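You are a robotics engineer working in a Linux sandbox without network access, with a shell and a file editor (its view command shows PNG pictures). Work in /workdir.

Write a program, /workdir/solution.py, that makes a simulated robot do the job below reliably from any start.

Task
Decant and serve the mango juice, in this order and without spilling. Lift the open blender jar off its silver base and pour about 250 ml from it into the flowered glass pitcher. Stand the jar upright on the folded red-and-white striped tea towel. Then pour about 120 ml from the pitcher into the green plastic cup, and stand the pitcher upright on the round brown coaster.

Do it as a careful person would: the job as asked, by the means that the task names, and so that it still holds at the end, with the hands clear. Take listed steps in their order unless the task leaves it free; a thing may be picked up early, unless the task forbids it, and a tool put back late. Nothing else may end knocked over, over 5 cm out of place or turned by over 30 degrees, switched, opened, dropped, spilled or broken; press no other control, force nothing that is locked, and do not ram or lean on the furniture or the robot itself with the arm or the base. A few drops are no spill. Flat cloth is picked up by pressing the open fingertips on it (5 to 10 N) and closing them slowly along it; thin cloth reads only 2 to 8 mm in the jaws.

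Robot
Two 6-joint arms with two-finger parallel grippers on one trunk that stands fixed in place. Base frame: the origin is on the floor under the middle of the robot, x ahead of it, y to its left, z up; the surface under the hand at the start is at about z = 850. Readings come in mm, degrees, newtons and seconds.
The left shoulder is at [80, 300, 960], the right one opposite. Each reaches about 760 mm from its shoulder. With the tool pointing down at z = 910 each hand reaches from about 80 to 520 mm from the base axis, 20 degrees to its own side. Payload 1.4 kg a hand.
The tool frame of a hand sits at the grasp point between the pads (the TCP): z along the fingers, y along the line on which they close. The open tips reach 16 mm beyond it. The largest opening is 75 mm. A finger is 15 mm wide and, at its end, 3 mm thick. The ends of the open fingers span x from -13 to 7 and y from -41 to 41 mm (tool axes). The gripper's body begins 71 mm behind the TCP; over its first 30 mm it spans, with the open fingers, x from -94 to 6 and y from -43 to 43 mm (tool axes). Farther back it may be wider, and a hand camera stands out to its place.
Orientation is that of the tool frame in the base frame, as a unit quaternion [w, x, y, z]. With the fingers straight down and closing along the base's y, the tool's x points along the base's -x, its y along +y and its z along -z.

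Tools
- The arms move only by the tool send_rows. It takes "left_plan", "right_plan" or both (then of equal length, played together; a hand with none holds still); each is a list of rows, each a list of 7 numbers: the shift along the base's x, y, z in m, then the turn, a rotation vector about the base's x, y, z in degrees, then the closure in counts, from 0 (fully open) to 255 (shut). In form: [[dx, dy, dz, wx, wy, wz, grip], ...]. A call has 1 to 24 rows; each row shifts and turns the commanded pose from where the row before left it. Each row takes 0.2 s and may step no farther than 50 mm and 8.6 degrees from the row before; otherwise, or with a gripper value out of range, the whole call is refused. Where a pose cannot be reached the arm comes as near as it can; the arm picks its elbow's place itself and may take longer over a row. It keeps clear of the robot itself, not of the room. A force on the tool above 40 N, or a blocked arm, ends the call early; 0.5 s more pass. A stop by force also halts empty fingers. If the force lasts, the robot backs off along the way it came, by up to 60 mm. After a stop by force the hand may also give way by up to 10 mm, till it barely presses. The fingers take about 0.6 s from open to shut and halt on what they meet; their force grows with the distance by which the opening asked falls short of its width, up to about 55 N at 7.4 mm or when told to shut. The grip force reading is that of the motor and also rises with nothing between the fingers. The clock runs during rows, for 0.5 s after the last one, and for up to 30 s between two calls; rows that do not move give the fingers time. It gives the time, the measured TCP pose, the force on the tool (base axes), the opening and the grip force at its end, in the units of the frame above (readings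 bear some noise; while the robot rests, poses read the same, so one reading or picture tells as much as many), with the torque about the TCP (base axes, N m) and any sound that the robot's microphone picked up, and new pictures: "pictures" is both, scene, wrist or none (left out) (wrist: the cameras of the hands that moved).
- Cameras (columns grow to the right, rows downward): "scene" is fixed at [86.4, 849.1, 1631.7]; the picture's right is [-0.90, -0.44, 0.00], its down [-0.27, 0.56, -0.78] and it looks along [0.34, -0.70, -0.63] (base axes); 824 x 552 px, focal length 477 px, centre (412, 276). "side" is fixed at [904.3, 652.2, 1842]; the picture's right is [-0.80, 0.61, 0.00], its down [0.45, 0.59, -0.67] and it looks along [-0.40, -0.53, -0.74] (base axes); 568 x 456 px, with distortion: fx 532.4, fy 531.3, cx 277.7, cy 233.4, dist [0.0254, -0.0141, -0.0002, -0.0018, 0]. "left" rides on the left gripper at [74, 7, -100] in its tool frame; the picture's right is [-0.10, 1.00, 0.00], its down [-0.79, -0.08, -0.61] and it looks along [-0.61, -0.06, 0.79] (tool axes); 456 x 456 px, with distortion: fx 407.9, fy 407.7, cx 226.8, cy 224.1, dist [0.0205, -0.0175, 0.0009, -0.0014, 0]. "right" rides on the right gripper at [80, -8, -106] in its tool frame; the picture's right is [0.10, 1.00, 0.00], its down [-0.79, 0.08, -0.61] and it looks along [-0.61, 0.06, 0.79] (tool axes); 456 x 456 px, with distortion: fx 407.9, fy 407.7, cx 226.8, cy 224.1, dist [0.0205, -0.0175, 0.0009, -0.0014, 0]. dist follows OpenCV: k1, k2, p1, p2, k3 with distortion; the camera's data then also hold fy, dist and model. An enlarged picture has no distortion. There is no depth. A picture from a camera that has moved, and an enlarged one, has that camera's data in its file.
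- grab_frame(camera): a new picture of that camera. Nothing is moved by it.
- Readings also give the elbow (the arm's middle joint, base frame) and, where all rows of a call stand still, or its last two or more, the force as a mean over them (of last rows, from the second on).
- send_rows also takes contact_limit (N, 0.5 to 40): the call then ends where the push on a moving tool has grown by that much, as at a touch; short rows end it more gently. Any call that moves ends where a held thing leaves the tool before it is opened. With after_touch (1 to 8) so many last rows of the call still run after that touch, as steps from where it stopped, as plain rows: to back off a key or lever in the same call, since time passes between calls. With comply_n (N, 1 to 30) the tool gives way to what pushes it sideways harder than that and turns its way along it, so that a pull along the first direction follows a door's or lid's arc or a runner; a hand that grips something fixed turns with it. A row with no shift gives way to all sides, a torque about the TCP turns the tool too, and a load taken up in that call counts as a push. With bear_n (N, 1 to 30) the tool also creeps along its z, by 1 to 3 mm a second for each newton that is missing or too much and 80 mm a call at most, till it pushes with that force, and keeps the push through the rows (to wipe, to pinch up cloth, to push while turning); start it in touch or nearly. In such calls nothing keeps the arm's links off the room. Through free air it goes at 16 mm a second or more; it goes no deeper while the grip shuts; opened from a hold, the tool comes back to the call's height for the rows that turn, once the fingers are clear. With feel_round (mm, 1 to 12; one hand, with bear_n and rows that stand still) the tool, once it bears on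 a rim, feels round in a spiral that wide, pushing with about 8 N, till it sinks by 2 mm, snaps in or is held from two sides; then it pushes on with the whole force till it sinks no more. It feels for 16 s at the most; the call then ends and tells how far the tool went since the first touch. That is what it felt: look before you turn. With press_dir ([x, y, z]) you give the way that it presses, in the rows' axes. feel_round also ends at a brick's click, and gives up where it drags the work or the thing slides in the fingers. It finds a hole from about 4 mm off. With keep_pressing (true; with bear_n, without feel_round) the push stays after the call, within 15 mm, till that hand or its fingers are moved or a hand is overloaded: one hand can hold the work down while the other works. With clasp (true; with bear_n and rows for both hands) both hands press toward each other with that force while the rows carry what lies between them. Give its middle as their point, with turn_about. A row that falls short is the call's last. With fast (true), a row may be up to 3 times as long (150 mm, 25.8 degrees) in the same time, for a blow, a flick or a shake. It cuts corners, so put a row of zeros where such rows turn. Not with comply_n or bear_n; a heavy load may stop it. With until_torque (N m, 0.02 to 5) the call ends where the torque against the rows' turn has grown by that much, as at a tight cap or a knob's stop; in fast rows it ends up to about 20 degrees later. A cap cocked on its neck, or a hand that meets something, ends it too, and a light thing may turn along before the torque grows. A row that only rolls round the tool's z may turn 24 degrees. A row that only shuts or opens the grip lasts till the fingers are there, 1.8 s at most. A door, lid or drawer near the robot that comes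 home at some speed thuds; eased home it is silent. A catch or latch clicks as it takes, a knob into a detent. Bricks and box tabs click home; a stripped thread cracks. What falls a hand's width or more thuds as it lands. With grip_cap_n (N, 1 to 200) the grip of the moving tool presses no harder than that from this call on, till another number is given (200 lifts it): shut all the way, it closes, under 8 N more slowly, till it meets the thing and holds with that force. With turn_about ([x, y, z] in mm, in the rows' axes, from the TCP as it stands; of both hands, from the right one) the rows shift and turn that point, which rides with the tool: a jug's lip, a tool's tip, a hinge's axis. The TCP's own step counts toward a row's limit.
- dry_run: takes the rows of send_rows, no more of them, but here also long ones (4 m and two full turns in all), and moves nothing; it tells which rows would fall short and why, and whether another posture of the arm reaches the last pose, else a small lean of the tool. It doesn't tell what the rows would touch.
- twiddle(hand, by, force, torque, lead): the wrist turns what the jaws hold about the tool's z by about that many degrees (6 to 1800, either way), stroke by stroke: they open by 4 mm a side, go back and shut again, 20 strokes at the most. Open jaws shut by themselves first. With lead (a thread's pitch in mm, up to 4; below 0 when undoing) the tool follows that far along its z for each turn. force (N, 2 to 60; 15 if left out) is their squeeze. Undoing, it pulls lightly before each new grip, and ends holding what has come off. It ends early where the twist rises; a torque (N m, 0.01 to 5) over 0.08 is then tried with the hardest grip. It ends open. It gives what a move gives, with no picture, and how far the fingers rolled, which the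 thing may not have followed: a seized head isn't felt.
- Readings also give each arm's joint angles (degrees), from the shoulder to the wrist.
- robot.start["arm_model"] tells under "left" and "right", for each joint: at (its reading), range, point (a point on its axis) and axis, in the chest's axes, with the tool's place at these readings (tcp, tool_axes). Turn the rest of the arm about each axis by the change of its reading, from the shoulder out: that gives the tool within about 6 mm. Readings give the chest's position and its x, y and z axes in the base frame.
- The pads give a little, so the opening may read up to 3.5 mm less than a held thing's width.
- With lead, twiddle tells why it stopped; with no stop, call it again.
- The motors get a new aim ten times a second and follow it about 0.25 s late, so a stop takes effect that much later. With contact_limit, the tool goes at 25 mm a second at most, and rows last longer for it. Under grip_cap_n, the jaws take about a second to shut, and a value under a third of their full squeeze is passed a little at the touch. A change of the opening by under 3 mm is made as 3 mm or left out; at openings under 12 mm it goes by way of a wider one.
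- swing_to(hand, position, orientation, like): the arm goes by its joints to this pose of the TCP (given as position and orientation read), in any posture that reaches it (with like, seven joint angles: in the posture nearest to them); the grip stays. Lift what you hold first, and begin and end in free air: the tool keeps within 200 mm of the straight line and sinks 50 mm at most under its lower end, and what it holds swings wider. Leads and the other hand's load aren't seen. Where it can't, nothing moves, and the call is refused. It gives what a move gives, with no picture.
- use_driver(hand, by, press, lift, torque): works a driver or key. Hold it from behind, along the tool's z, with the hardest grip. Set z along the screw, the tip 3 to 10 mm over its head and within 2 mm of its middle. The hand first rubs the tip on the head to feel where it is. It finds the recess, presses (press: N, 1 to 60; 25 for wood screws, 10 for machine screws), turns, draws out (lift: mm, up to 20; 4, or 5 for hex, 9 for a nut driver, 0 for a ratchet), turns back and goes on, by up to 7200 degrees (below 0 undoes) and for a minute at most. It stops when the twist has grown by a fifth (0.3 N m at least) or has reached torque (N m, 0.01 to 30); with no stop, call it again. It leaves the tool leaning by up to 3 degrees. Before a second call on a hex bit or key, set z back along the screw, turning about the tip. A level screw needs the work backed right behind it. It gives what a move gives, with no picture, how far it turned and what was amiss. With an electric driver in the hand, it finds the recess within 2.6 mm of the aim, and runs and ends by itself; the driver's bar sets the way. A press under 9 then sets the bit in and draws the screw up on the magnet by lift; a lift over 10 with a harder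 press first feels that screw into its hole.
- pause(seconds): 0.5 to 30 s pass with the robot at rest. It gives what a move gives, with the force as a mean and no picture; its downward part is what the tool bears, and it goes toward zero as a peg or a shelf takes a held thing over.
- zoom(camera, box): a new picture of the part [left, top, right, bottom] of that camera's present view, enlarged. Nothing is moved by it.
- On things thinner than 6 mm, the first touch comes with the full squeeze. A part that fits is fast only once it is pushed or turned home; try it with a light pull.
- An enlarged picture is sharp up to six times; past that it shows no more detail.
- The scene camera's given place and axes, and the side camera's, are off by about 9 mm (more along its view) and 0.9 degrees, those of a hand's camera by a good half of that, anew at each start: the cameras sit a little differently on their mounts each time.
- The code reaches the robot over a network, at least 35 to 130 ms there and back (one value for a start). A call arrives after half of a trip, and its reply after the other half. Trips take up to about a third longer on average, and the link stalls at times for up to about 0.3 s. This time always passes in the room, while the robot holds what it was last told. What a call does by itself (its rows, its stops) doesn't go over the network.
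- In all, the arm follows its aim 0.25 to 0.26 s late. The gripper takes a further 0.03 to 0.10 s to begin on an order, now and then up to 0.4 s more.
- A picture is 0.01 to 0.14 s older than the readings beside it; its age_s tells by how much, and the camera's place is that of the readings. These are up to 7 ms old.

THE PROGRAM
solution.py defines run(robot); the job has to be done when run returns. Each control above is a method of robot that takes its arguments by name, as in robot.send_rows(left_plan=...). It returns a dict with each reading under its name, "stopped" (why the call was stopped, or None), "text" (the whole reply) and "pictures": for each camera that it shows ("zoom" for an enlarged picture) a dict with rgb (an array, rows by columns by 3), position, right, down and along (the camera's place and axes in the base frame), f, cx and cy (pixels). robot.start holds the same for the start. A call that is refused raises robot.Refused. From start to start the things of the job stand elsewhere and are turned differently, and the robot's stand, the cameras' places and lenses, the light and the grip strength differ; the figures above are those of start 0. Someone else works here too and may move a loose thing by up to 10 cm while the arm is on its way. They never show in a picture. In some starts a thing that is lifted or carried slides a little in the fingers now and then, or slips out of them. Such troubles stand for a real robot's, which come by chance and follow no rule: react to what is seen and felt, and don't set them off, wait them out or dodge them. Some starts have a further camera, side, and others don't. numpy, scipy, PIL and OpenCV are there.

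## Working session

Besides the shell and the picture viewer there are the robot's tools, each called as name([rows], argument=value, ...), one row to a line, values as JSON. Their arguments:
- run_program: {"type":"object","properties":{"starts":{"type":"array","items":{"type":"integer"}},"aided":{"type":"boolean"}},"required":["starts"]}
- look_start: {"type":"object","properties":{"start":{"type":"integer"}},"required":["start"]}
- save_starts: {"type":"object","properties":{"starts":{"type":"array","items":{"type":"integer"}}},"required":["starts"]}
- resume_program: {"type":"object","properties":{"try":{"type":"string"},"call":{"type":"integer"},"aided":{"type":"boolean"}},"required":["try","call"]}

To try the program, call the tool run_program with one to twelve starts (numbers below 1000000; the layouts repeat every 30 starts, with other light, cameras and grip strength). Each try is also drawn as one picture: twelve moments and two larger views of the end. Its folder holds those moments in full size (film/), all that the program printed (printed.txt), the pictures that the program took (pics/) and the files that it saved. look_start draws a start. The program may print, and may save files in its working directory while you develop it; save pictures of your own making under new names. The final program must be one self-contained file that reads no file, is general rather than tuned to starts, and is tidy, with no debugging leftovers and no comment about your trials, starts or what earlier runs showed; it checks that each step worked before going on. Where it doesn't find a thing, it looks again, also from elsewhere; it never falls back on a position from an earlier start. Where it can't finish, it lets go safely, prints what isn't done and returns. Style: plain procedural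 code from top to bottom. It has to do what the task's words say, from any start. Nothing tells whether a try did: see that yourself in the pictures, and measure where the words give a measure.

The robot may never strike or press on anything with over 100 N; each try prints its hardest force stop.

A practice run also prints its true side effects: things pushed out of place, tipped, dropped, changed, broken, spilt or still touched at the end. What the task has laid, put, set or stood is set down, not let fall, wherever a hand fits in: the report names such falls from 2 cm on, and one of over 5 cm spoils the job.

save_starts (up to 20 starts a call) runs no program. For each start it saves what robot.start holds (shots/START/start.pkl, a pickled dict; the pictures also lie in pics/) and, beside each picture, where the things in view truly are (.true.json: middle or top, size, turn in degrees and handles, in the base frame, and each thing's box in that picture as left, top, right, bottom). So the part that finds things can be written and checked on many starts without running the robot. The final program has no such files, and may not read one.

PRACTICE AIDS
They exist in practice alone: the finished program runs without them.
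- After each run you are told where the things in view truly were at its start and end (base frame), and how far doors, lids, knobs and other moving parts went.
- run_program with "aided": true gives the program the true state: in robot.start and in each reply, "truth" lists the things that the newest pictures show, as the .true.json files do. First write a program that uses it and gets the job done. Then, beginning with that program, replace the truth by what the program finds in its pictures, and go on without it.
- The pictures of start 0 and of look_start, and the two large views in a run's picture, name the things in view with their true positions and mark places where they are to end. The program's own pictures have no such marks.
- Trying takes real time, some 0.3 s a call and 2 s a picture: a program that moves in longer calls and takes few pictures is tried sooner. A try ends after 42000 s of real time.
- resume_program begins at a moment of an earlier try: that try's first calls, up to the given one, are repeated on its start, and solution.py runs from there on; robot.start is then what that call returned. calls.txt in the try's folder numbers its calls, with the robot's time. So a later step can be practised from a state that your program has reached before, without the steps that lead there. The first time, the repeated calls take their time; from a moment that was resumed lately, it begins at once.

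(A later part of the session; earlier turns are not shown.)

```bash
cd /workdir && cat src/e_plan.py src/f_view.py
```

```text
# ---------------------------------------------------------------- room to move

ROOMY = 9.0         # room is counted in degrees to a joint limit, or in units of 2.5 mm of gap
TIGHT = 1.5
CARRY_HEIGHT = COUNTER + 150
# From which x on unknown things may stand how high: before the survey, and after it.
UNSURVEYED = ([230, 330, 600, 680], [0, 225, 225, 390])
SURVEYED = ([510, 580], [0, 125])


def cones_of(poses):
    """The cones (x, y, z0, z1, r0, r1) that cover the given standing things."""
    rows = [[*carry(T, [[x, 0, 0]])[0, :2], T[2, 3] + z0, T[2, 3] + z1, r0, r1]
            for name, T in poses.items() for x, z0, z1, r0, r1 in BULK[name.split()[0]]]
    return np.array(rows).reshape(-1, 6)


def standing(*without):
    """The poses of all known things that no hand holds."""
    return {name: located(name) for name in S["found"]
            if name not in without and not S["parent"][name]}


def gap(points, radii, poses):
    """The least distance from balls (..., n, 3) to the given standing things."""
    least = np.full(points.shape[:-2], 500.0)
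    for x, y, z0, z1, r0, r1 in cones_of(poses):
        z = points[..., 2]
        side = np.hypot(points[..., 0] - x, points[..., 1] - y) - np.interp(z, [z0, z1], [r0, r1])
        end = np.maximum(z - z1, z0 - z)
        d = np.hypot(np.maximum(side, 0), np.maximum(end, 0)) + np.minimum(np.maximum(side, end), 0)
        least = np.minimum(least, (d - radii).min(-1))
    return least


def ball_gap(points, radii, centres, others):
    d = (points ** 2).sum(-1)[..., None] + (centres ** 2).sum(-1) - 2 * points @ centres.T
    return ((np.sqrt(np.maximum(d, 0)) - others).min(-1) - radii).min(-1)


def moving_balls(hand, q, name=None, grasp=None):
    """Balls round an arm in the postures q, and round what it holds."""
    centres, radii = arm_balls(hand, q)
    if name is None:
        return centres, radii
    points = carry(tool_at(hand, q) @ inv(grasp), skin(name))
    return np.concatenate([centres, points], -2), np.r_[radii, np.full(points.shape[-2], 3.0)]


def holding(hand):
    """What a hand holds and the tool's pose in that thing's frame, or two times None."""
    name = S[hand]["holds"]
    return (name, inv(S["pose"][name])) if name else (None, None)


def room(hand, q, poses, name=None, grasp=None, load=NO_LOAD, avoid=None):
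    """The room of an arm in the postures q among standing things and the balls to avoid."""
    centres, radii = moving_balls(hand, q, name, grasp)
    arm = len(arm_balls(hand, np.zeros(6))[1])
    clear = np.minimum(gap(centres, radii, poses), (centres[..., :arm, 2] - radii[:arm]).min(-1) - COUNTER)
    if avoid is not None:
        clear = np.minimum(clear, ball_gap(centres, radii, *avoid) - 10)
    return np.minimum(joint_room(hand, q, load), clear / 2.5)


def headroom(hand, q):
    """The room of an arm over the height up to which things may stand that are not known."""
    centres, radii = arm_balls(hand, q)
    reach, heights = S["clutter"]
    return (centres[..., 2] - radii - COUNTER - np.interp(centres[..., 0] + radii, reach, heights)).min(-1) / 2.5


def other_arm(hand):
    other = OTHER[hand]
    return moving_balls(other, S[other]["aim"], *holding(other))


def shortfall(free, enough):
    """How much room each path lacks at its worst; near its ends it needs no more than it has there."""
    t = np.linspace(0, 1, free.shape[1])
    wanted = np.minimum(enough, np.minimum(free[0, 0] + 20 * t, free[0, -1] + 20 * (1 - t)))
    return np.maximum(wanted - free, 0).max(-1)


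def route(hand, goal):
    """Postures that lead round all obstacles to the posture goal; a held vessel stays upright."""
    start, rng = S[hand]["aim"], S["random"]
    name, grasp = holding(hand)
    t = np.linspace(0, 1, 37)
    bumps = np.stack([np.interp(t, [0, 1 / 3, 2 / 3], [0, 1, 0]), np.interp(t, [1 / 3, 2 / 3, 1], [0, 1, 0])], -1)
    for width, count in ((0, 1), (0.5, 60), (1, 150), (1.8, 300)):
        detours = bumps @ (rng.normal(size=(count, 2, 6)) * 0.6 + rng.normal(size=(count, 1, 6))) * width
        if name:
            A, B = tool_at(hand, np.stack([start, goal])) @ inv(grasp)
            vessel = nudge(A, t[:, None] * between(A, B) + detours * [50, 50, 40, 0, 0, 12])
            q = joints_for(hand, vessel @ grasp)
        else:
            q = start + t[:, None] * (goal - start) + detours * [16, 18, 18, 20, 16, 10]
        lack = shortfall(room(hand, q, standing(), name, grasp, S[hand]["load"], other_arm(hand)), ROOMY)
        lack = np.maximum(lack, shortfall(headroom(hand, q), 0))
        if name:
            lowest = min(A[2, 3], B[2, 3], CARRY_HEIGHT) - 5
            lack = np.maximum(lack, (lowest - vessel[..., 2, 3].min(-1)) / 2.5)
        best = np.argmin(size(np.diff(q, axis=1)).sum(-1) + 100 * lack)
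        if lack[best] < 1 + 2 * width:
            return q[best]
    raise GiveUp(f"no free way for the {hand} arm")


# ---------------------------------------------------------------- choosing grasps and poses

YAWS = np.arange(-180, 180, 7.5)


def way_in(grasp):
    """Tool poses that lead to a grasp: from behind a handle, or from above the rim."""
    share = np.linspace(1, 0, 5)
    if grasp[2, 3] > 190:
        return shift(z=45 * share) @ grasp
    back = -62 * unit(grasp[:3, 2] * [1, 1, 0])
    return shift(back[0] * share, back[1] * share, 14 * share) @ grasp


def way_out(grasp):
    """The way back from a grasp; the fingers dip, which lifts the camera off the counter."""
    dip = max(np.degrees(np.arcsin(grasp[2, 2])) + 8, 0)
    return way_in(grasp)[::-1] @ turn("y", np.linspace(0, dip, 5))


def pick_room(hand, name, poses, grasp, around, lift):
    """The room for taking a vessel that stands at any of the poses."""
    free = room(hand, joints_for(hand, poses[..., None, :, :] @ way_in(grasp)[::2]), around).min(-1)
    raised = shift(z=np.array([0, lift])) @ poses[..., None, :, :] @ grasp
    loaded = joint_room(hand, joints_for(hand, raised), load_of(name, grasp)).min(-1)
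    return np.minimum(free, loaded)


def eased(held, planned, share):
    """A grasp that makes up for a share of a slide by letting the vessel lean on its foot's edge."""
    lean = between(held, planned)[3:5]
    return nudge(np.eye(4), np.multiply.outer(share, np.r_[0, 0, size(lean), lean, 0])) @ held


def pour_tools(name, mouth, yaw, tilts, held, planned):
    """The tool's poses for pouring; the nearer upright, the more the vessel may lean."""
    return pouring(name, mouth, yaw, tilts) @ eased(held, planned, np.clip(1 - tilts / 55, 0, 1))


def pour_room(hand, name, grasp, planned, mouth, around):
    """For each of YAWS, the room for tilting a vessel over a mouth."""
    tilts = np.array([0, 25, 50, 65, 75, 85, POUR_PATH[name][-1, 0]])
    q = joints_for(hand, pour_tools(name, mouth, YAWS[:, None], tilts, grasp, planned))
    free = joint_room(hand, q).min(-1)
    near = free > 0
    free[near] = room(hand, q[near], around, name, grasp, load_of(name, grasp, 30)).min(-1)
    return free


def stand_room(hand, name, grasp, spot, around):
    """For each of YAWS, the room for standing a vessel on a spot and drawing the hand off."""
    down = upright(spot, YAWS)
    q = joints_for(hand, shift(z=np.array([0, 60, CARRY_HEIGHT - spot[2]])) @ down[:, None] @ grasp)
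    free = room(hand, q, around, name, grasp).min(-1)
    free = np.minimum(free, joint_room(hand, q, load_of(name, grasp)).min(-1) + 10)
    return np.minimum(free, room(hand, joints_for(hand, down @ way_out(grasp)[-1]), around)) + 1


def best_yaw(free, near):
    """The yaw with enough room that is the least turn away from the yaw near."""
    turned = np.abs((YAWS - near + 180) % 360 - 180)
    k = np.argmax(np.minimum(free, 2 * ROOMY) - turned / 30)
    if free[k] < -2:
        raise GiveUp("the place is out of reach or too crowded")
    return YAWS[k]


def on_blender():
    return size(place(located("jar") - located("blender"))[:2]) < 50


def lift_of(name):
    return 22.0 if name == "jar" and on_blender() else CARRY_HEIGHT - COUNTER


def around_later(name):
    """The things that will stand round a vessel when its turn comes."""
    around = standing(name, "towel", "coaster")
    if name == "pitcher" and on_blender():
        around["jar"] = upright(top_of("towel"), 90)
    return around


def serving_options(name, into, onto):
    """Each (hand, grasp, room for the pour and for standing the vessel down afterwards)."""
    around, options = around_later(name), []
    for hand in HANDS:
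        for grasp in handle_grasps(name):
            free = stand_room(hand, name, grasp, top_of(onto), around).max()
            if free > 0 and into:
                free = min(free, pour_room(hand, name, grasp, grasp, top_of(into), around).max())
            options.append((hand, grasp, free))
    return options


def grasp_rooms(name, poses, options, ignore=()):
    """The room of each option (first axis) for a vessel that stands at each of the poses."""
    around = {k: T for k, T in around_later(name).items() if k not in ignore}
    return np.array([np.minimum(free, pick_room(hand, name, poses, grasp, around, lift_of(name)))
                     if free > 0 else np.full(poses.shape[:-2], free - 50.0)
                     for hand, grasp, free in options])


def liking(options):
    """Better is a nearly level grasp that turns the spout toward the other hand's camera."""
    return np.array([-4 * abs(grasp[2, 2] + 0.1) - 3 * (grasp[1, 2] * HANDS[hand] > 0)
                     for hand, grasp, _ in options])


def choose_grasp(name, options, ignore=()):
    """The hand and the handle grasp with the most room, and that room."""
    free = grasp_rooms(name, located(name), options, ignore)
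    k = np.argmax(np.minimum(free, 1.6 * ROOMY) + liking(options))
    return options[k][0], options[k][1], free[k]


def choose_shift(options, keep_clear):
    """How to move the pitcher by its rim: its handle within easy reach, clear of some balls."""
    now = located("pitcher")
    dx, dy, dyaw = grid([0, -40, -80, -120], [-60, 0, 60], np.arange(-105, 106, 15))
    moves = np.stack([dx, dy, 0 * dx, 0 * dx, 0 * dx, dyaw], -1)
    ways = nudge(now, moves[:, None] * np.linspace(0, 1, 6)[:, None])
    around = standing("pitcher")
    clear = gap(carry(ways, skin("pitcher")), 0.0, around)
    clear = np.minimum(clear[:, -1], clear[:, 1:].min(-1) + 10) / 2.5
    on_counter = ways[:, -1, 0, 3] > min(place(located(k))[0] for k in ("cup", "coaster")) + 40
    gain = (np.minimum(grasp_rooms("pitcher", ways[:, -1], options), ROOMY) + liking(options)[:, None]).max(0)
    if keep_clear is not None:
        beside = gap(carry(inv(ways[:, -1]), keep_clear[0]), keep_clear[1], {"pitcher": np.eye(4)})
        gain = np.minimum(gain, beside / 2.5)
    gain = np.where(on_counter | (dx == 0), gain, -99) - np.hypot(dx, dy) / 80 - np.abs(dyaw) / 60
    best = (-np.inf,)
    for hand in HANDS:
        for grasp in rim_grasps():
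            start = pick_room(hand, "pitcher", now, grasp, around, 20)
            if start < TIGHT:
                continue
            q = joints_for(hand, shift(z=15) @ ways @ grasp)
            free = room(hand, q, around, load=load_of("pitcher", grasp)).min(-1)
            free = np.minimum(np.minimum(free, start), clear)
            score = gain + 2 * np.minimum(free - 0.7 * ROOMY, 0) - 12 * grasp[2, 2]
            score[free < TIGHT] = -np.inf
            if score.max() > best[0]:
                best = (score.max(), hand, grasp, ways[np.argmax(score), -1])
    if len(best) == 1:
        raise GiveUp("the pitcher is out of reach")
    return best[1:]


def swept(hand, tools, name=None, grasp=None):
    """The balls that an arm passes through in the given tool poses."""
    centres, radii = moving_balls(hand, joints_for(hand, tools), name, grasp)
    return centres.reshape(-1, 3), np.tile(radii, len(tools))


# ---------------------------------------------------------------- pictures and viewpoints

# The inner and the outer edge of a finger as its camera sees them, y counted outward from the pad.
FINGER_EDGES = (np.array([(-1.8, 0.3, 17.7), (-15.5, 0.1, 3), (-33.8, 1.2, -18.1), (-52, 2.4, -38)]),
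                np.array([(6.1, 2, 19.8), (6.2, 7.2, -10.7), (7.4, 24.2, -54.9)]))
PALM = np.array([[8, -70, -62], [8, 70, -62], [8, 70, -95], [8, -70, -95]])


def finger_edges(side, width):
    return [(edge + [0, width / 2, 0]) * [1, side, 1] for edge in FINGER_EDGES]


def project(view, points):
    """Pixels of points given in the camera's frame."""
    return points[..., :2] / np.maximum(points[..., 2:], 1) * view["f"] + [view["cx"], view["cy"]]


def own_fingers(view, hand, width):
    """A mask of where a hand hides the view of its own camera."""
    mask = np.zeros(view["size"][::-1], np.uint8)
    parts = [PALM]
    for side in (1, -1):
        inner, outer = finger_edges(side, width)
        parts.append(np.vstack([inner, inner[-1] - [30, 0, 36], outer[-1] - [0, 0, 25], outer[::-1]]))
    for part in parts:
        cv2.fillPoly(mask, [project(view, carry(inv(S["pose"][hand + " camera"]), part)).astype(np.int32)], 1)
    return mask


def screen_of(name, T):
    z, radii = np.array(SCREEN[name], float).T
    return carry(T, z[:, None] * UP), radii


def blockers(*without):
    """Balls round the arms and the things that may hide something from a camera."""
    arms = [arm_balls(hand, posture(hand)) for hand in HANDS if hand not in without]
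    things = [screen_of(name, located(name)) for name in S["found"] if name in SCREEN and name not in without]
    return together((np.zeros((0, 3)), []), *arms, *things)


def hidden(eye, points, balls):
    """Which points (n, 3) lie behind a ball as seen from each eye (..., 3)."""
    rays, offsets = points - eye[..., None, :], balls[0] - eye[..., None, :]
    along = unit(rays) @ np.swapaxes(offsets, -1, -2)
    aside = (offsets ** 2).sum(-1)[..., None, :] - along ** 2
    return ((aside < balls[1] ** 2) & (along > 0) & (along < size(rays)[..., None] - balls[1] / 2)).any(-1)


def in_sight(camera, poses, points, balls):
    """Which points a camera would see from each of the poses."""
    lens = S["lens"][camera]
    local = carry(inv(poses), points)
    pixels = project(lens, local).astype(int)
    seen = (local[..., 2] > 50) & (pixels > 12).all(-1) & (pixels < lens["size"] - 12).all(-1)
    if camera in HANDS:
        pixels = np.clip(pixels, 0, lens["size"] - 1)
        seen &= own_fingers(lens, camera, 75)[pixels[..., 1], pixels[..., 0]] == 0
    return seen & ~hidden(place(poses), points, balls)


def viewpoints(hand, points, elevation, distance, balls, avoid):
    """The best few tool poses from which a hand's camera sees the points past the balls."""
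    rng, root = S["random"], ARM_ROOT * [1, HANDS[hand], 1]
    trials = rng.uniform([60, -520, -40, -125, -18, -9], [600, 520, 560, 125, 6, 9], (9000, 6))
    for step in (30, 15, 8):
        eyes = root + trials[:, :3]
        ray = points.mean(0) - eyes
        rise = np.degrees(np.arcsin(-unit(ray)[:, 2]))
        cameras = (upright(eyes, np.degrees(np.arctan2(ray[:, 1], ray[:, 0]))) @ turn("y", 90 + rise)
                   @ turn("z", 90 + trials[:, 3]) @ turn("x", trials[:, 4]) @ turn("y", trials[:, 5]))
        tools = cameras @ inv(S["pose"][hand + " camera"])
        q = joints_for(hand, tools)
        score = -abs(rise - elevation) / 40 - 0.8 * np.log(size(ray) / distance) ** 2
        score -= size(q - S[hand]["aim"]) / 1500 + size(trials[:, 4:] + [6, 0]) / 150
        wrist = carry(tools, WRIST_IN_TOOL[None])[:, 0] - root
        free = (joint_room(hand, q) > 5) & (headroom(hand, q) > 0) & (size(wrist[:, :2]) > 130) & (wrist[:, 0] > 0)
        keep = np.flatnonzero(free)[np.argsort(-score[free])][:900]
        clear = [room(hand, part, standing(), avoid=(avoid[0], avoid[1] + 20)) > 5
                 for part in np.array_split(q[keep], 12)]
        keep = keep[np.concatenate(clear)]
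        keep = keep[np.argsort(-score[keep] - 2.5 * in_sight(hand, cameras[keep], points, balls).mean(-1))][:40]
        kept = trials[keep]
        trials = np.repeat(kept, 30, 0) + rng.normal(size=(30 * len(kept), 6)) * step * [1, 1, 1, 0.6, 0.15, 0.15]
        trials = np.vstack([kept, trials])
    return tools[keep[::7]]


def snap(camera, points=None, margin=30.0):
    """A picture from a camera, enlarged round the given points; None if they are out of view."""
    lens = S["lens"][camera]
    low, high = np.zeros(2), lens["size"]
    if points is not None:
        local = carry(inv(located(camera + " camera")), points)
        pixels = project(lens, local)
        pad = margin * lens["f"] / max(local[:, 2].mean(), 50)
        low, high = np.clip([pixels.min(0) - pad, pixels.max(0) + pad], 0, lens["size"])
        if (high - low).min() < 25:
            return None
    reply = S["robot"].zoom(camera=camera, box=[int(v) for v in (*low, *high)])
    view = reply["pictures"]["zoom"]
    return dict(view, camera=camera, size=np.array(view["rgb"].shape[1::-1]), read=S["read"],
                widths={hand: S[hand]["width"] for hand in HANDS})


def outline_of(*names):
    return np.concatenate([carry(located(name), skin(name)) for name in names])


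def fixed_cameras():
    return [camera for camera in S["lens"] if camera not in HANDS]


def pictures(cameras, *names, margin=100.0):
    """Pictures of the things from those of the cameras that have some of them in sight."""
    points = outline_of(*names)
    views = [snap(camera, points, margin) for camera in cameras
             if in_sight(camera, located(camera + " camera"), points, blockers(camera, *names)).mean() > 0.04]
    return [view for view in views if view]
```

```bash
cd /workdir && cat src/g_see.py; cat dev/dbg.py
```

```text
# ---------------------------------------------------------------- the outlines of the things

# The outer profile (radius, z) of each round thing.
PROFILE = {
    "jar": [(50.6, 6), (50.5, 36), (51.4, 48), (55.8, 78), (59.8, 167), (62.8, 225)],
    "pitcher": [(69, 16), (69.7, 26), (67.6, 40), (56.7, 92), (47.1, 137), (42.7, 167), (43.7, 187), (48.6, 205)],
    "cup": [(27.7, 0), (36.5, 98)],
    "glass": [(33, 3), (34, 123)],
}
# Circles (radius, z, radius of the rounding, side from which the far half shows or 0 for both).
CIRCLES = {
    "jar": [(62.5, 232, 0, 0), (49.6, 35.5, 0, -1), (49.7, 0, 0, -1)],
    "pitcher": [(57.2, 11.2, 11.2, -1), (45.2, 140.7, 0, 0), (50.2, 213.6, 2.2, 0), (50.2, 213.6, -2.2, 0)],
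    "cup": [(35.9, 100, 0, 1), (28.2, 0, 0, -1)],
    "glass": [(34, 125, 0, 0), (33, 0, 0, 0)],
    "coaster": [(50, 6, 0, 0)],
}
SPOUT = {"jar": (5, 0.87), "pitcher": (8.7, 0.73)}
# Handles: the middle line (x, z), and the section's half thickness, half width and corner radius.
HANDLE = {
    "jar": [(x, z, thick, 10.6, 2.3) for x, z, thick in [
        (58, 72.7, 5.5), (80, 73.6, 5.5), (91.3, 79, 6.2), (99.2, 90, 6.8), (104.1, 117, 6.6), (106.5, 157, 6.6),
        (107.2, 192, 6.6), (106, 207.7, 6.6), (98.8, 217.6, 6.7), (86.6, 224, 6.6), (68, 224.7, 5.3)]],
    "pitcher": [(x, z, r, r, r) for x, z, r in [
        (85.8, 86, 6), (88.5, 118, 6.9), (90.2, 152, 8), (88.3, 171, 8.8), (82.3, 183, 9.1), (70, 189, 9.4), (48, 189, 10)]],
}
TOWEL = np.array([(78, 78, 9), (-78, 78, 9), (-78, -78, 9), (78, -78, 9), (78, 78, 9)])
STEP = 4.0          # between the points of an outline


def along(corners, axes=3):
    """Evenly spaced points on a broken line and its direction; further columns are interpolated."""
    corners = np.asarray(corners, float)
    way = np.r_[0, np.cumsum(size(np.diff(corners[:, :axes], axis=0)))]
    at = np.linspace(0, way[-1], int(way[-1] / STEP) + 2)
    points = np.stack([np.interp(at, way, c) for c in corners.T], -1)
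    return (points[1:] + points[:-1]) / 2, unit(np.diff(points[:, :axes], axis=0))


def circle(r, z, spout):
    """Points and directions round a thing; near the top they take in the spout."""
    points = ring(r, z, int(2 * np.pi * r / STEP))
    if spout and z > 200:
        out, begin = spout
        points[:, 0] -= out * np.clip((-points[:, 0] / r - begin) / (1 - begin), 0, 1) ** 2
    return points, unit(np.roll(points, -1, 0) - np.roll(points, 1, 0))


def outline(name, eye):
    """The edges of a thing as seen from eyes (..., 3) in its frame: points, directions, visible."""
    eye, parts, (name, *body_only) = eye[..., None, :], [], name.split()
    far, bearing = size(eye[..., :2]), np.arctan2(eye[..., 1], eye[..., 0])
    if name in PROFILE:
        (r, z), (dr, dz) = (a.T for a in along(PROFILE[name]))
        cosine = (r + (eye[..., 2] - z) * dr / dz) / far
        for side in (1, -1):
            a = bearing + side * np.arccos(np.clip(cosine, -1, 1))
            out = np.stack([np.cos(a), np.sin(a), 0 * a], -1)
            parts.append((out * r[:, None] + z[:, None] * UP, out * dr[:, None] + dz[:, None] * UP, abs(cosine) < 0.9))
    for r, z, rounding, open_side in CIRCLES.get(name, []):
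        points, ahead = (a[::2] if abs(rounding) > 1 and z > 200 else a for a in circle(r, z, None if body_only else SPOUT.get(name)))
        near = (unit(points[:, :2]) * unit(eye[..., :2] - points[:, :2])).sum(-1) > 0.1
        seen = near | (open_side * (eye[..., 2] - z) >= 0) & (rounding < 5)
        parts.append((points + rounding * unit(np.cross(ahead, eye - points)), ahead, seen))
    if name in HANDLE and not body_only:
        line, ahead = along(np.insert(HANDLE[name], 1, 0, 1))
        points, (thick, wide, corner) = line[:, :3], line.T[3:, :, None]
        across, aside = ahead[:, ::-1] * [1, 0, -1], unit(np.cross(ahead, points - eye))
        reach = (corner * aside + (thick - corner) * np.tanh(8 * (aside * across).sum(-1))[..., None] * across
                 + (wide - corner) * np.tanh(8 * aside[..., 1:2]) * [0, 1, 0])
        ray = unit(eye - points)
        flat = unit(ray[..., :2])
        behind = (abs(points[:, 0] * flat[..., 1]) < 45) & (flat[..., 0] < 0) & (name == "pitcher")
        seen = (abs((ray * ahead).sum(-1)) < 0.93) & ~behind
        parts += [(points + side * reach, ahead, seen) for side in (1, -1)]
    if name == "towel":
        parts.append((*along(TOWEL), True))
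    if name == "fingers":
        parts += [(*along(edge), True) for side in (1, -1) for edge in finger_edges(side, 75)]
    return joined(parts, eye.shape[:-2])


def joined(parts, lead):
    return [np.concatenate([np.broadcast_to(part[k], lead + part[0].shape[-2:][:2 - k // 2]) for part in parts], len(lead))
            for k in range(3)]


def drawn(view, name, T):
    """The outline for poses T in the camera's frame: points, pixels, angles of the normals, visible."""
    points, ahead, seen = outline(name, place(inv(T)))
    pixels, onward = (project(view, carry(T, points + k * ahead)) for k in (0, 0.5))
    points = carry(T, points)
    step = onward - pixels
    seen = seen & (points[..., 2] > 30) & (pixels > 2).all(-1) & (pixels < view["size"] - 2).all(-1)
    seen &= size(step) * points[..., 2] > 0.15 * view["f"]
    return points, pixels, np.arctan2(step[..., 0], -step[..., 1]), seen


# ---------------------------------------------------------------- edges and colours in a picture

BINS = 12           # directions of edges
SHIFT = 12          # cells by which each trial outline is slid about
SLIDES = np.stack(grid(*[np.arange(-SHIFT, SHIFT + 1)] * 2)[::-1], -1)
# Hue and its range, least and most saturation, least brightness, and the gaps to close.
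COLOUR = {
    "jar": (35, 10, 0.35, 1, 0.4, 2),
    "cup": (126, 22, 0.25, 1, 0.08, 2),
    "coaster": (31, 9, 0.27, 0.65, 0.35, 3),
    "towel": (2, 14, 0.4, 1, 0.1, 11),
}


def edge_keys(pixels, angles, weight):
    return np.concatenate([pixels, weight * np.stack([np.cos(2 * angles), np.sin(2 * angles)], -1)], -1)


def find_edges(image):
    """Pixels and normal angles of a picture's edges, down to the faint ones of glass."""
    image = np.atleast_3d(cv2.GaussianBlur(image.astype(np.float32), (0, 0), 1.3))
    gx, gy = np.atleast_3d(cv2.Sobel(image, -1, 1, 0), cv2.Sobel(image, -1, 0, 1))
    xx, yy, xy = (gx * gx).sum(-1), (gy * gy).sum(-1), (gx * gy).sum(-1)
    angle, strength = 0.5 * np.arctan2(2 * xy, xx - yy), np.sqrt(np.hypot(xx - yy, 2 * xy))
    y, x = np.indices(angle.shape, np.float32)
    c, s = np.cos(angle), np.sin(angle)
    ahead, back, *beside = (cv2.remap(strength, x + k * c, y + k * s, cv2.INTER_LINEAR) for k in (1, -1, 3, -3))
    grain = max(np.percentile(strength[::3, ::3], 25), 1.5)
    keep = (strength > ahead) & (strength >= back) & (strength - 0.7 * np.minimum(*beside) > 2.6 * grain)
    _, label, stats, _ = cv2.connectedComponentsWithStats(keep.astype(np.uint8))
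    keep &= stats[label, cv2.CC_STAT_AREA] >= 9
    peak = (ahead - back)[keep] / (2 * (2 * strength - ahead - back)[keep])
    return np.stack([x[keep] + peak * c[keep], y[keep] + peak * s[keep]], -1) + 0.5, angle[keep]


def white_of(rgb):
    """The colour that a camera gives to the white counter and walls."""
    pixels = rgb[::3, ::3].reshape(-1, 3).astype(float)
    pixels = pixels[(pixels.min(1) > 0.72 * pixels.max(1)) & (pixels.max(1) < 250)]
    return np.median(pixels[pixels.sum(1) >= np.median(pixels.sum(1))], 0)


def disc(radius):
    return cv2.getStructuringElement(cv2.MORPH_ELLIPSE, (2 * max(int(radius), 1) + 1,) * 2)


def coloured(view, name, scale):
    """A mask of the patches of a thing's colour, for scale pixels to a millimetre."""
    hue, hue_range, palest, deepest, darkest, gaps = COLOUR[name]
    balanced = (view["rgb"] / S["lens"][view["camera"]]["white"]).astype(np.float32)
    h, s, v = cv2.split(cv2.cvtColor(cv2.GaussianBlur(balanced, (0, 0), 1.2), cv2.COLOR_RGB2HSV))
    mask = (abs((h - hue + 180) % 360 - 180) < hue_range) & (s > palest) & (s < deepest) & (v > darkest)
    mask = cv2.morphologyEx(mask.astype(np.uint8), cv2.MORPH_CLOSE, disc(gaps * scale))
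    return cv2.morphologyEx(mask, cv2.MORPH_OPEN, disc(4 * scale))


def covered_in(view, name, depth):
    """A mask of where the arms and the opaque things hide a thing at this depth."""
    camera = view["camera"]
    covered = np.zeros(view["size"][::-1], np.uint8)
    if name != "fingers":
        centres, radii = blockers(camera, name)
        centres = carry(inv(located(camera + " camera")), centres)
        for centre, radius in zip(centres, 0.9 * radii):
            if 10 < centre[2] < depth + 20 and size(centre[:2]) < 2.5 * centre[2]:
                cv2.circle(covered, project(view, centre).astype(int).tolist(), int(radius * view["f"] / centre[2]), 1, -1)
        if camera in HANDS:
            covered |= cv2.dilate(own_fingers(view, camera, view["widths"][camera]), disc(view["f"] / 100))
    return covered > 0


def prepared(view, name, depth):
    """A view with the edges that serve to fit a thing at this depth."""
    covered = covered_in(view, name, depth)
    if name in ("towel", "coaster"):
        pixels, angles = find_edges(255 * coloured(view, name, view["f"] / depth))
    else:
        pixels, angles = view["all edges"] = view.get("all edges") or find_edges(view["rgb"])
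    free = ~covered[tuple(pixels.astype(int).T[::-1])]
    return dict(view, covered=covered, edges=(pixels[free], angles[free]))


def evidence(view, cell):
    """Maps, with cells of so many pixels, of how much an edge of each direction stands out."""
    pixels, angles = view["edges"]
    w, h = (view["size"] / cell).astype(int) + 1
    hits = np.zeros((h, w, BINS), np.float32)
    x, y = (pixels / cell).astype(int).T
    for side in (-0.6, 0, 0.6):
        hits[y, x, np.round(angles * BINS / np.pi + side).astype(int) % BINS] = 1
    near, around = cv2.GaussianBlur(hits, (0, 0), 1.0), cv2.blur(hits, (21, 21))
    maps = np.log(0.35 + 0.65 * near / (around + 0.015))
    maps[cv2.resize(view["covered"].astype(np.uint8), (w, h), interpolation=cv2.INTER_NEAREST) > 0] = 0
    return np.ascontiguousarray(np.moveaxis(maps, -1, 0))


def cells_of(pixels, angles, cell):
    x, y = (pixels / cell).astype(int).T
    return np.round(angles * BINS / np.pi).astype(int) % BINS, y, x


# ---------------------------------------------------------------- fitting an outline to a picture

TRUST = 0.2         # neighbouring points of an outline tell much the same


def slopes(view, T, points, angles):
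    """How many pixels each point moves along its normal as the pose T is nudged."""
    normal = np.stack([np.cos(angles), np.sin(angles)], -1)
    g = np.c_[normal, -(normal * points[:, :2]).sum(-1) / points[:, 2]] * view["f"] / points[:, 2:]
    return np.c_[g, np.radians(np.cross(points - place(T), g))]


def slid(view, name, poses, cell):
    """For the outline at each pose, its support at each of the SLIDES."""
    maps = np.pad(evidence(view, cell), ((0, 0), (SHIFT, SHIFT), (SHIFT, SHIFT)))
    windows = np.lib.stride_tricks.sliding_window_view(maps, (2 * SHIFT + 1,) * 2, (1, 2))
    scores = []
    for pixels, angles, seen in zip(*drawn(view, name, poses)[1:]):
        scores.append(windows[cells_of(pixels[seen][::2], angles[seen][::2], cell)].sum(0).ravel())
    return 2 * TRUST * np.array(scores)


def search(view, name, T, cov, scale):
    """The likeliest few nudges of T: outlines drawn at random from cov, each slid over the edges."""
    points, _, angles, seen = drawn(view, name, T)
    if seen.sum() > 30:
        points, angles = points[seen], angles[seen]
    cell, root = max(2.0 * scale, 1.5), np.linalg.cholesky(cov)
    B = slopes(view, T, np.stack([points.mean(0)] * 2), np.array([0, np.pi / 2])) @ root / cell
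    back = np.linalg.pinv(B).T
    bending = slopes(view, T, points, angles) @ root @ (np.eye(6) - B.T @ back) / cell / np.sqrt(len(points))
    trials = np.maximum(np.r_[np.linalg.svd(bending, compute_uv=False) * 1.5, np.linalg.svd(B, compute_uv=False) / 5], 1)
    draws = S["random"].normal(size=(int(min(16 * trials.prod(), 700)), 6)) * 1.1
    draws[0] = 0
    drift = draws @ B.T
    draws -= (drift * np.minimum(1, 0.6 * SHIFT / np.maximum(size(drift), 1e-6))[:, None]) @ back
    scores = slid(view, name, nudge(T, draws @ root.T), cell)
    scores -= 0.5 * ((draws[:, None] + SLIDES @ back) ** 2).sum(-1)
    found = ((draws + SLIDES[scores.argmax(1)] @ back) @ root.T)[np.argsort(-scores.max(1))]
    marks = project(view, carry(nudge(T, found) @ inv(T), points[::10]))
    best, apart = [], np.ones(len(found), bool)
    while len(best) < 4 and apart.any():
        best.append(np.argmax(apart))
        apart &= size(marks - marks[best[-1]]).mean(-1) > 2 * cell
    return found[best]


def refine(view, name, T, cov, scale, d, tree):
    """Pull the outline of the pose nudge(T, d) onto the edges."""
    for reach in scale * np.array([4, 3, 3, 2, 2, 1.5, 1.2, 1]):
        points, pixels, angles, seen = drawn(view, name, nudge(T, d))
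        seen[seen] = ~view["covered"][tuple(pixels[seen].astype(int).T[::-1])]
        points, pixels, angles = points[seen], pixels[seen], angles[seen]
        distance, nearest = tree.query(edge_keys(pixels, angles, 5 * scale))
        off = ((view["edges"][0][nearest] - pixels) * np.stack([np.cos(angles), np.sin(angles)], -1)).sum(-1)
        weight = np.exp(-0.25 * (distance / (reach + scale)) ** 2 - 0.15 * (off / reach) ** 2)
        weight *= np.sqrt(TRUST) / max(reach / 2, scale)
        J = slopes(view, nudge(T, d), points, angles) * weight[:, None]
        rhs = off * weight + J @ d
        d = np.linalg.solve(J.T @ J + inv(cov), J.T @ rhs)
    return dict(d=d, J=J, rhs=rhs, pixels=pixels, angles=angles)


def match(view, name, T, cov):
    """The best fit round the pose T in the camera's frame: its score, nudge d and equations J d = rhs."""
    points, _, _, seen = drawn(view, name, T)
    scale = view["f"] / np.median(points[seen, 2] if seen.any() else np.maximum(points[:, 2], 200))
    fits = [dict(score=0.0, share=0.0, points=0)]
    if len(view["edges"][1]) > 20:
        fine = max(scale, 1.0)
        tree, maps = cKDTree(edge_keys(*view["edges"], 5 * fine)), evidence(view, fine)
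        fits = [refine(view, name, T, cov, fine, d, tree) for d in search(view, name, T, cov, scale)]
        for fit in fits:
            support = maps[cells_of(fit["pixels"], fit["angles"], fine)]
            fit.update(score=TRUST * support.sum() - 0.5 * fit["d"] @ inv(cov) @ fit["d"],
                       share=(support > 0).sum() / max(len(support), 20), points=len(support))
    return max(fits, key=lambda fit: fit["score"])


# ---------------------------------------------------------------- finding and following the things

SEEN, SURE = 4.0, 10.0      # scores of a fit near the expected place, and of one away from it
MODEL_ERROR = spread(0.7, 0.35)
WORKTOP = np.array([[280, -800], [860, 700]])       # where things are looked for


def fit_to(view, name, shape, more=0.0):
    """Fit a shape where a thing is believed to be, with more doubt about that."""
    T, H = seen_from(view["camera"] + " camera", name)
    middle = carry(T, [[0, 0, HEIGHT.get(shape.split()[0], 0) / 2]])[0]
    cov = H @ S["cov"] @ H.T + H[:, block(name)] @ (more * np.ones((6, 6))) @ H[:, block(name)].T + MODEL_ERROR
    if middle[2] < 50 or (not np.any(more) and drawn(view, shape, T)[3].sum() < 15):
        return dict(score=0.0, share=0.0, points=0)
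    return dict(match(prepared(view, shape.split()[0], middle[2]), shape, T, cov), H=H)


def take_fit(fit):
    """Update what is known by a fit if that is good enough; gives its score, else 0."""
    if fit["score"] < SEEN or fit["points"] < 15:
        return 0.0
    Q, R = np.linalg.qr(fit["J"])
    correct(R @ fit["H"], Q.T @ fit["rhs"], np.eye(6) + R @ MODEL_ERROR @ R.T)
    return fit["score"]


def check_fingers(hand):
    """Learn from its open fingers how a hand's camera sits on its mount."""
    fit = fit_to(snap(hand), hand, "fingers")
    if fit["share"] > 0.6:
        take_fit(fit)


def on_plane(view, pixels, z):
    """Where the rays through the pixels meet the height z."""
    C = located(view["camera"] + " camera")
    rays = np.c_[(pixels - [view["cx"], view["cy"]]) / view["f"], np.ones(len(pixels))] @ C[:3, :3].T
    return place(C) + rays * (z - C[2, 3]) / np.minimum(rays[:, 2:], -0.01)


def leads(view, name, area, foot):
    """Places in the area where a picture suggests a thing, by its colour or else by its outline."""
    C = located(view["camera"] + " camera")
    spots = np.stack(grid(*[np.arange(low, high, 30.0) for low, high in area.T], [foot]), -1)
    middle = HEIGHT[name] * (0.23 if name == "jar" else 0.5)
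    local = carry(inv(C), spots + middle * UP)
    pixels = project(view, local)
    keep = (local[:, 2] > 150) & (pixels > 0).all(-1) & (pixels < view["size"]).all(-1)
    if not keep.any():
        return []
    depth = np.median(local[keep, 2])
    scale = view["f"] / depth
    if name in COLOUR:
        _, _, stats, centres = cv2.connectedComponentsWithStats(coloured(view, name, scale))
        areas = stats[1:, cv2.CC_STAT_AREA] / scale ** 2
        pixels = centres[1:][np.argsort(-areas)[:np.count_nonzero(areas > 900)]]
    else:
        cell = max(2.5 * scale, 1.5)
        scores = slid(prepared(view, name, depth), name + " body", inv(C) @ upright(spots[keep], 0), cell)
        order = np.argsort(-scores.max(1))[:np.count_nonzero(scores.max(1) > 3)]
        pixels = (pixels[keep] + cell * SLIDES[scores.argmax(1)])[order]
    places = []
    for point in on_plane(view, pixels, foot + middle) - middle * UP:
        inside = (point[:2] > area[0]).all() and (point[:2] < area[1]).all()
        if inside and all(size(point - other) > 40 for other in places):
            places.append(point)
    return places[:6 if name != "pitcher" else 2]


def through(views):
    """Go through earlier pictures, each with the arms as they were then."""
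    now = S["read"]
    for view in views:
        S["read"] = view["read"]
        yield view
    S["read"] = now


def candidates(name, views, area, foot):
    """Each (score, place) at which the pictures show a thing of this kind, the best first."""
    sightings, groups = [], []
    for view in through(views):
        for point in leads(view, name, area, foot):
            believe("trial", upright(point, 0), standing_spread(15, 25 if name == "towel" else 1))
            fit = fit_to(view, "trial", name + " body")
            if fit["score"] > SEEN:
                dx = S["cov"] @ fit["H"].T @ np.linalg.solve(fit["H"] @ S["cov"] @ fit["H"].T + MODEL_ERROR, fit["d"])
                sightings.append((fit["score"], *place(located("trial", dx))))
    sightings = np.array(sorted(sightings, reverse=True)).reshape(-1, 4)
    while len(sightings):
        near = size(sightings[:, 1:] - sightings[0, 1:]) < 50
        scores = sightings[near, 0]
        groups.append((scores.max() + 0.5 * (scores - SEEN).sum(), np.average(sightings[near, 1:], 0, scores)))
        sightings = sightings[~near]
    return sorted(groups, key=lambda group: -group[0])


def pin(name, point, views):
    """Take a thing to stand near a point, and refine that by the pictures."""
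    believe(name, upright(point, 0), standing_spread(18, 25 if name == "towel" else 1))
    S["found"] += [] if name in S["found"] else [name]
    for view in through(views):
        take_fit(fit_to(view, name, name.split()[0] + " body"))


def find_handle(name, views, expected=None):
    """Turn a standing vessel to where the pictures show its handle; tells whether that is clear."""
    yaws = np.arange(0, 360, 3.0)
    votes = np.zeros(len(yaws))
    if expected is not None:
        votes += 4 * np.cos(np.radians(yaws + yaw_of(located(name)) - expected))
    for view in through(views):
        T = seen_from(view["camera"] + " camera", name)[0]
        if drawn(view, name, T)[3].sum() > 100:
            depth = carry(T, [100 * UP])[0, 2]
            scores = slid(prepared(view, name, depth), name, T @ turn("z", yaws), max(1.5 * view["f"] / depth, 1.2))
            votes += scores[:, size(SLIDES) < 1.5].max(1)
    best = yaws[np.argmax(votes)]
    S["pose"][name] = S["pose"][name] @ turn("z", best)
    doubt(name, standing_spread(1, 6))
    for view in through(views):
        take_fit(fit_to(view, name, name))
    return votes.max() - votes[abs((yaws - best + 180) % 360 - 180) > 25].max() > SURE


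def find_again(name, views):
    """Look for a standing thing round the place where it was; tells whether it is there."""
    before = located(name)
    found = candidates(name, views, place(before)[:2] + np.array([[-150], [150]]), before[2, 3])
    if not found or found[0][0] < 1.4 * SURE:
        return False
    pin(name, found[0][1], views)
    if name in HANDLE:
        find_handle(name, views, yaw_of(before))
    return True


def recognised(name, views):
    """Follow a thing in the pictures, also if it has slid in the jaws or has been moved."""
    held, total = S["parent"][name], 0.0
    for view in views:
        fit = fit_to(view, name, name)
        if fit["share"] < 0.8 or fit["score"] < SURE:
            more = grip_spread(name, [12, 3, 12], [4, 9, 4]) if held else standing_spread(50, 20)
            other = fit_to(view, name, name, more)
            if held and other["score"] > max(fit["score"] + 3, SEEN if view["camera"] == held else SURE):
                doubt(name, more)
                fit = other
            elif not held and other["score"] > max(fit["score"] + 6, SURE) and find_again(name, views):
                return True
        total += take_fit(fit)
    return total > 0 or (not held and find_again(name, views))


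def look(cameras, *names):
    """Take a picture of the things with each camera; tells whether the first thing was seen."""
    views = pictures(cameras, *names)
    return [recognised(name, views) for name in names][0]


# ======== development wrapper
import pickle, copy, time, io, traceback, builtins
from scipy.optimize import least_squares
NAMES={'jar':'blender jar','pitcher':'flowered glass pitcher','cup':'plastic cup','coaster':'coaster','towel':'folded tea towel'}
OBJ={'jar':([24,0,116],[104.8,0,150]),'pitcher':([16.5,0,108],[90.5,0,140])}
D={'truth':{},'fresh':{},'log':[],'out':io.StringIO(),'calls':0,'pics':0,'t':0,'depth':0}
def dprint(*a): builtins.print(f"[{D['calls']} t{D['t']:.0f}]"+' '*D['depth'],*a,file=D['out'])
def pose_of_truth(name,t):
    if name not in OBJ: return upright([*t['centre'][:2],850],t['yaw'])
    c,hd=[np.array(x,float) for x in OBJ[name]]; d=np.array(t['handles'][0])-t['centre']
    if t['tilt']==0:
        T=upright([0,0,0],t['yaw']); T[:3,3]=t['centre']-T[:3,:3]@c; T[2,3]=t['foot_top_z'][0]; return T
    best=None
    for ti in (t['tilt'],-t['tilt']):
      for dy in((0,) if abs(ti)<60 else (0,90,180,270)):
        R0=turn('z',t['yaw']+dy)@turn('y',-ti)
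        def f(v):
            R=nudge(R0,np.r_[0,0,0,v])[:3,:3]
            return np.r_[R@(hd-c)-d,(np.degrees(np.arccos(R[2,2]))-t['tilt'])*1.5,100*(R[:2,0]-np.hypot(*R[:2,0])*turn('z',t['yaw'])[:2,0])]
        s=least_squares(f,np.zeros(3)+.5)
        if best is None or s.cost<best[0]: best=(s.cost,nudge(R0,np.r_[0,0,0,s.x]))
    T=best[1]; T[:3,3]=t['centre']-T[:3,:3]@c
    return T
def snapshot(): return copy.deepcopy({k:v for k,v in S.items() if k not in('robot','lens','random')})
class Spy:
    def __init__(s,robot): s.r=robot; s.start=robot.start; s.Refused=robot.Refused
    def __getattr__(s,m):
        def call(**kw):
            t1=time.time(); r=getattr(s.r,m)(**kw); t1=time.time()-t1; D['calls']+=1; D['t']=r.get('time_s',D['t'])
            e={'call':D['calls'],'real':t1,'m':m,'t':D['t'],'stack':[f.name for f in traceback.extract_stack()[:-1] if f.name in globals()],'reply':{k:v for k,v in r.items() if k not in('text','pictures','arm_model')}}
            if m=='zoom':
                D['pics']+=1; p=dict(r['pictures']['zoom']); p['png']=cv2.imencode('.png',p.pop('rgb'))[1]; e.update(view=p,camera=kw['camera'],S=snapshot())
            else:
                e['arms']={h:{k:S[h][k] for k in('aim','command','load','trim','holds')} for h in HANDS}; e['kw']=kw
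                e['held']={h:S['pose'][S[h]['holds']] for h in HANDS if S[h]['holds']}; e['off']={h:S['pose'][h] for h in HANDS}
                if r.get('stopped'): dprint('STOP',r['text'][:300])
                elif 'ound' in r.get('text',''): dprint('SOUND',[l for l in r['text'].splitlines() if 'ound' in l])
            D['log'].append(e); return r
        return call
def fmt(r):
    if isinstance(r,(float,np.floating)): return f'{r:.1f}'
    if isinstance(r,(str,int,bool,np.bool_)): return str(r)
    return ''
def traced(f):
    def g(*a,**k):
        dprint('>',f.__name__,*filter(None,map(fmt,a))); D['depth']+=1
        try: r=f(*a,**k)
        except Exception as x: dprint('<!',f.__name__,repr(x)[:200]); raise
        finally: D['depth']-=1
        if isinstance(r,(bool,np.bool_)) and not r: dprint('<',f.__name__,r)
        return r
    return g
for _n in 'reach_grasp grip_and_lift let_go shift_pitcher inspect pick_up pour stand survey approach regain put_aside find_again pour_once watch_pour'.split(): globals()[_n]=traced(globals()[_n])
def wrap(f):
    old=globals()[f.__name__[2:]]; globals()[f.__name__[2:]]=lambda *a,**k: f(old,*a,**k)
@wrap
def w_take_fit(f,fit):
    r=f(fit); D.setdefault('sc',[]).append(f"{fit['score']:.0f}"); return r
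@wrap
def w_recognised(f,name,views):
    a=located(name); D['sc']=[]; r=f(name,views); d=between(a,located(name)); h=S['parent'][name]
    dprint('  see',name,'held' if h else '',' '.join(v['camera'][:2]+s for v,s in zip(views,D['sc'])),'' if r else 'UNSEEN',f"d{size(d[:3]):.0f}/{size(d[3:]):.1f}",'BIG' if size(d[:3])>12 or size(d[3:])>5 and name in HANDLE else '',f"tilt {tilt_of(located(name)):.1f} w{S[h]['width']}" if h else ''); return r
@wrap
def w_candidates(f,name,*a):
    r=f(name,*a); dprint('  cand',name,[(round(s),*p[:2].round().astype(int).tolist()) for s,p in r[:6]]); return r
@wrap
def w_find_handle(f,name,*a):
    r=f(name,*a); dprint('  handle',name,r,round(yaw_of(located(name))),place(located(name)).round()); return r
@wrap
def w_level_in(f,v,name):
    r=f(v,name); ray=unit(place(located(v['camera']+' camera')-located(name))); dprint('  level',name,v['camera'],f"L{r[0]:.1f} c{r[1]:.2f} lo{r[2]:.0f} el{np.degrees(np.arcsin(ray[2])):.0f} V{volume_under(name,r[0]):.0f}"); return r
@wrap
def w_take_level(f,into,views,p):
    r=f(into,views,p); dprint(f"  POURED {into} model {p:.0f} -> {r:.0f} back {S['held back']:.0f} sd {S['doubt']**.5:.0f} src {S['juice']}"); return r
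@wrap
def w_move_to_look(f,*a):
    r=f(*a)
    if not r: dprint('  NO VIEWPOINT',a[0])
    return r
@wrap
def w_run(f,robot):
    t0=time.process_time(); t1=time.time()
    try: f(Spy(robot))
    except Exception: dprint(traceback.format_exc()); raise
    finally:
        dprint('cpu',round(time.process_time()-t0),'real',round(time.time()-t1),'pics',D['pics'],{k:round(v) for k,v in S['juice'].items()})
        if not D.get('replay'):
            pickle.dump({'log':D['log'],'start':{k:v for k,v in robot.start.items()},'lens':{c:{k:v for k,v in l.items() if k!='rgb'} for c,l in S['lens'].items()}},open('log.pkl','wb')); open('out.txt','w').write(D['out'].getvalue())
```

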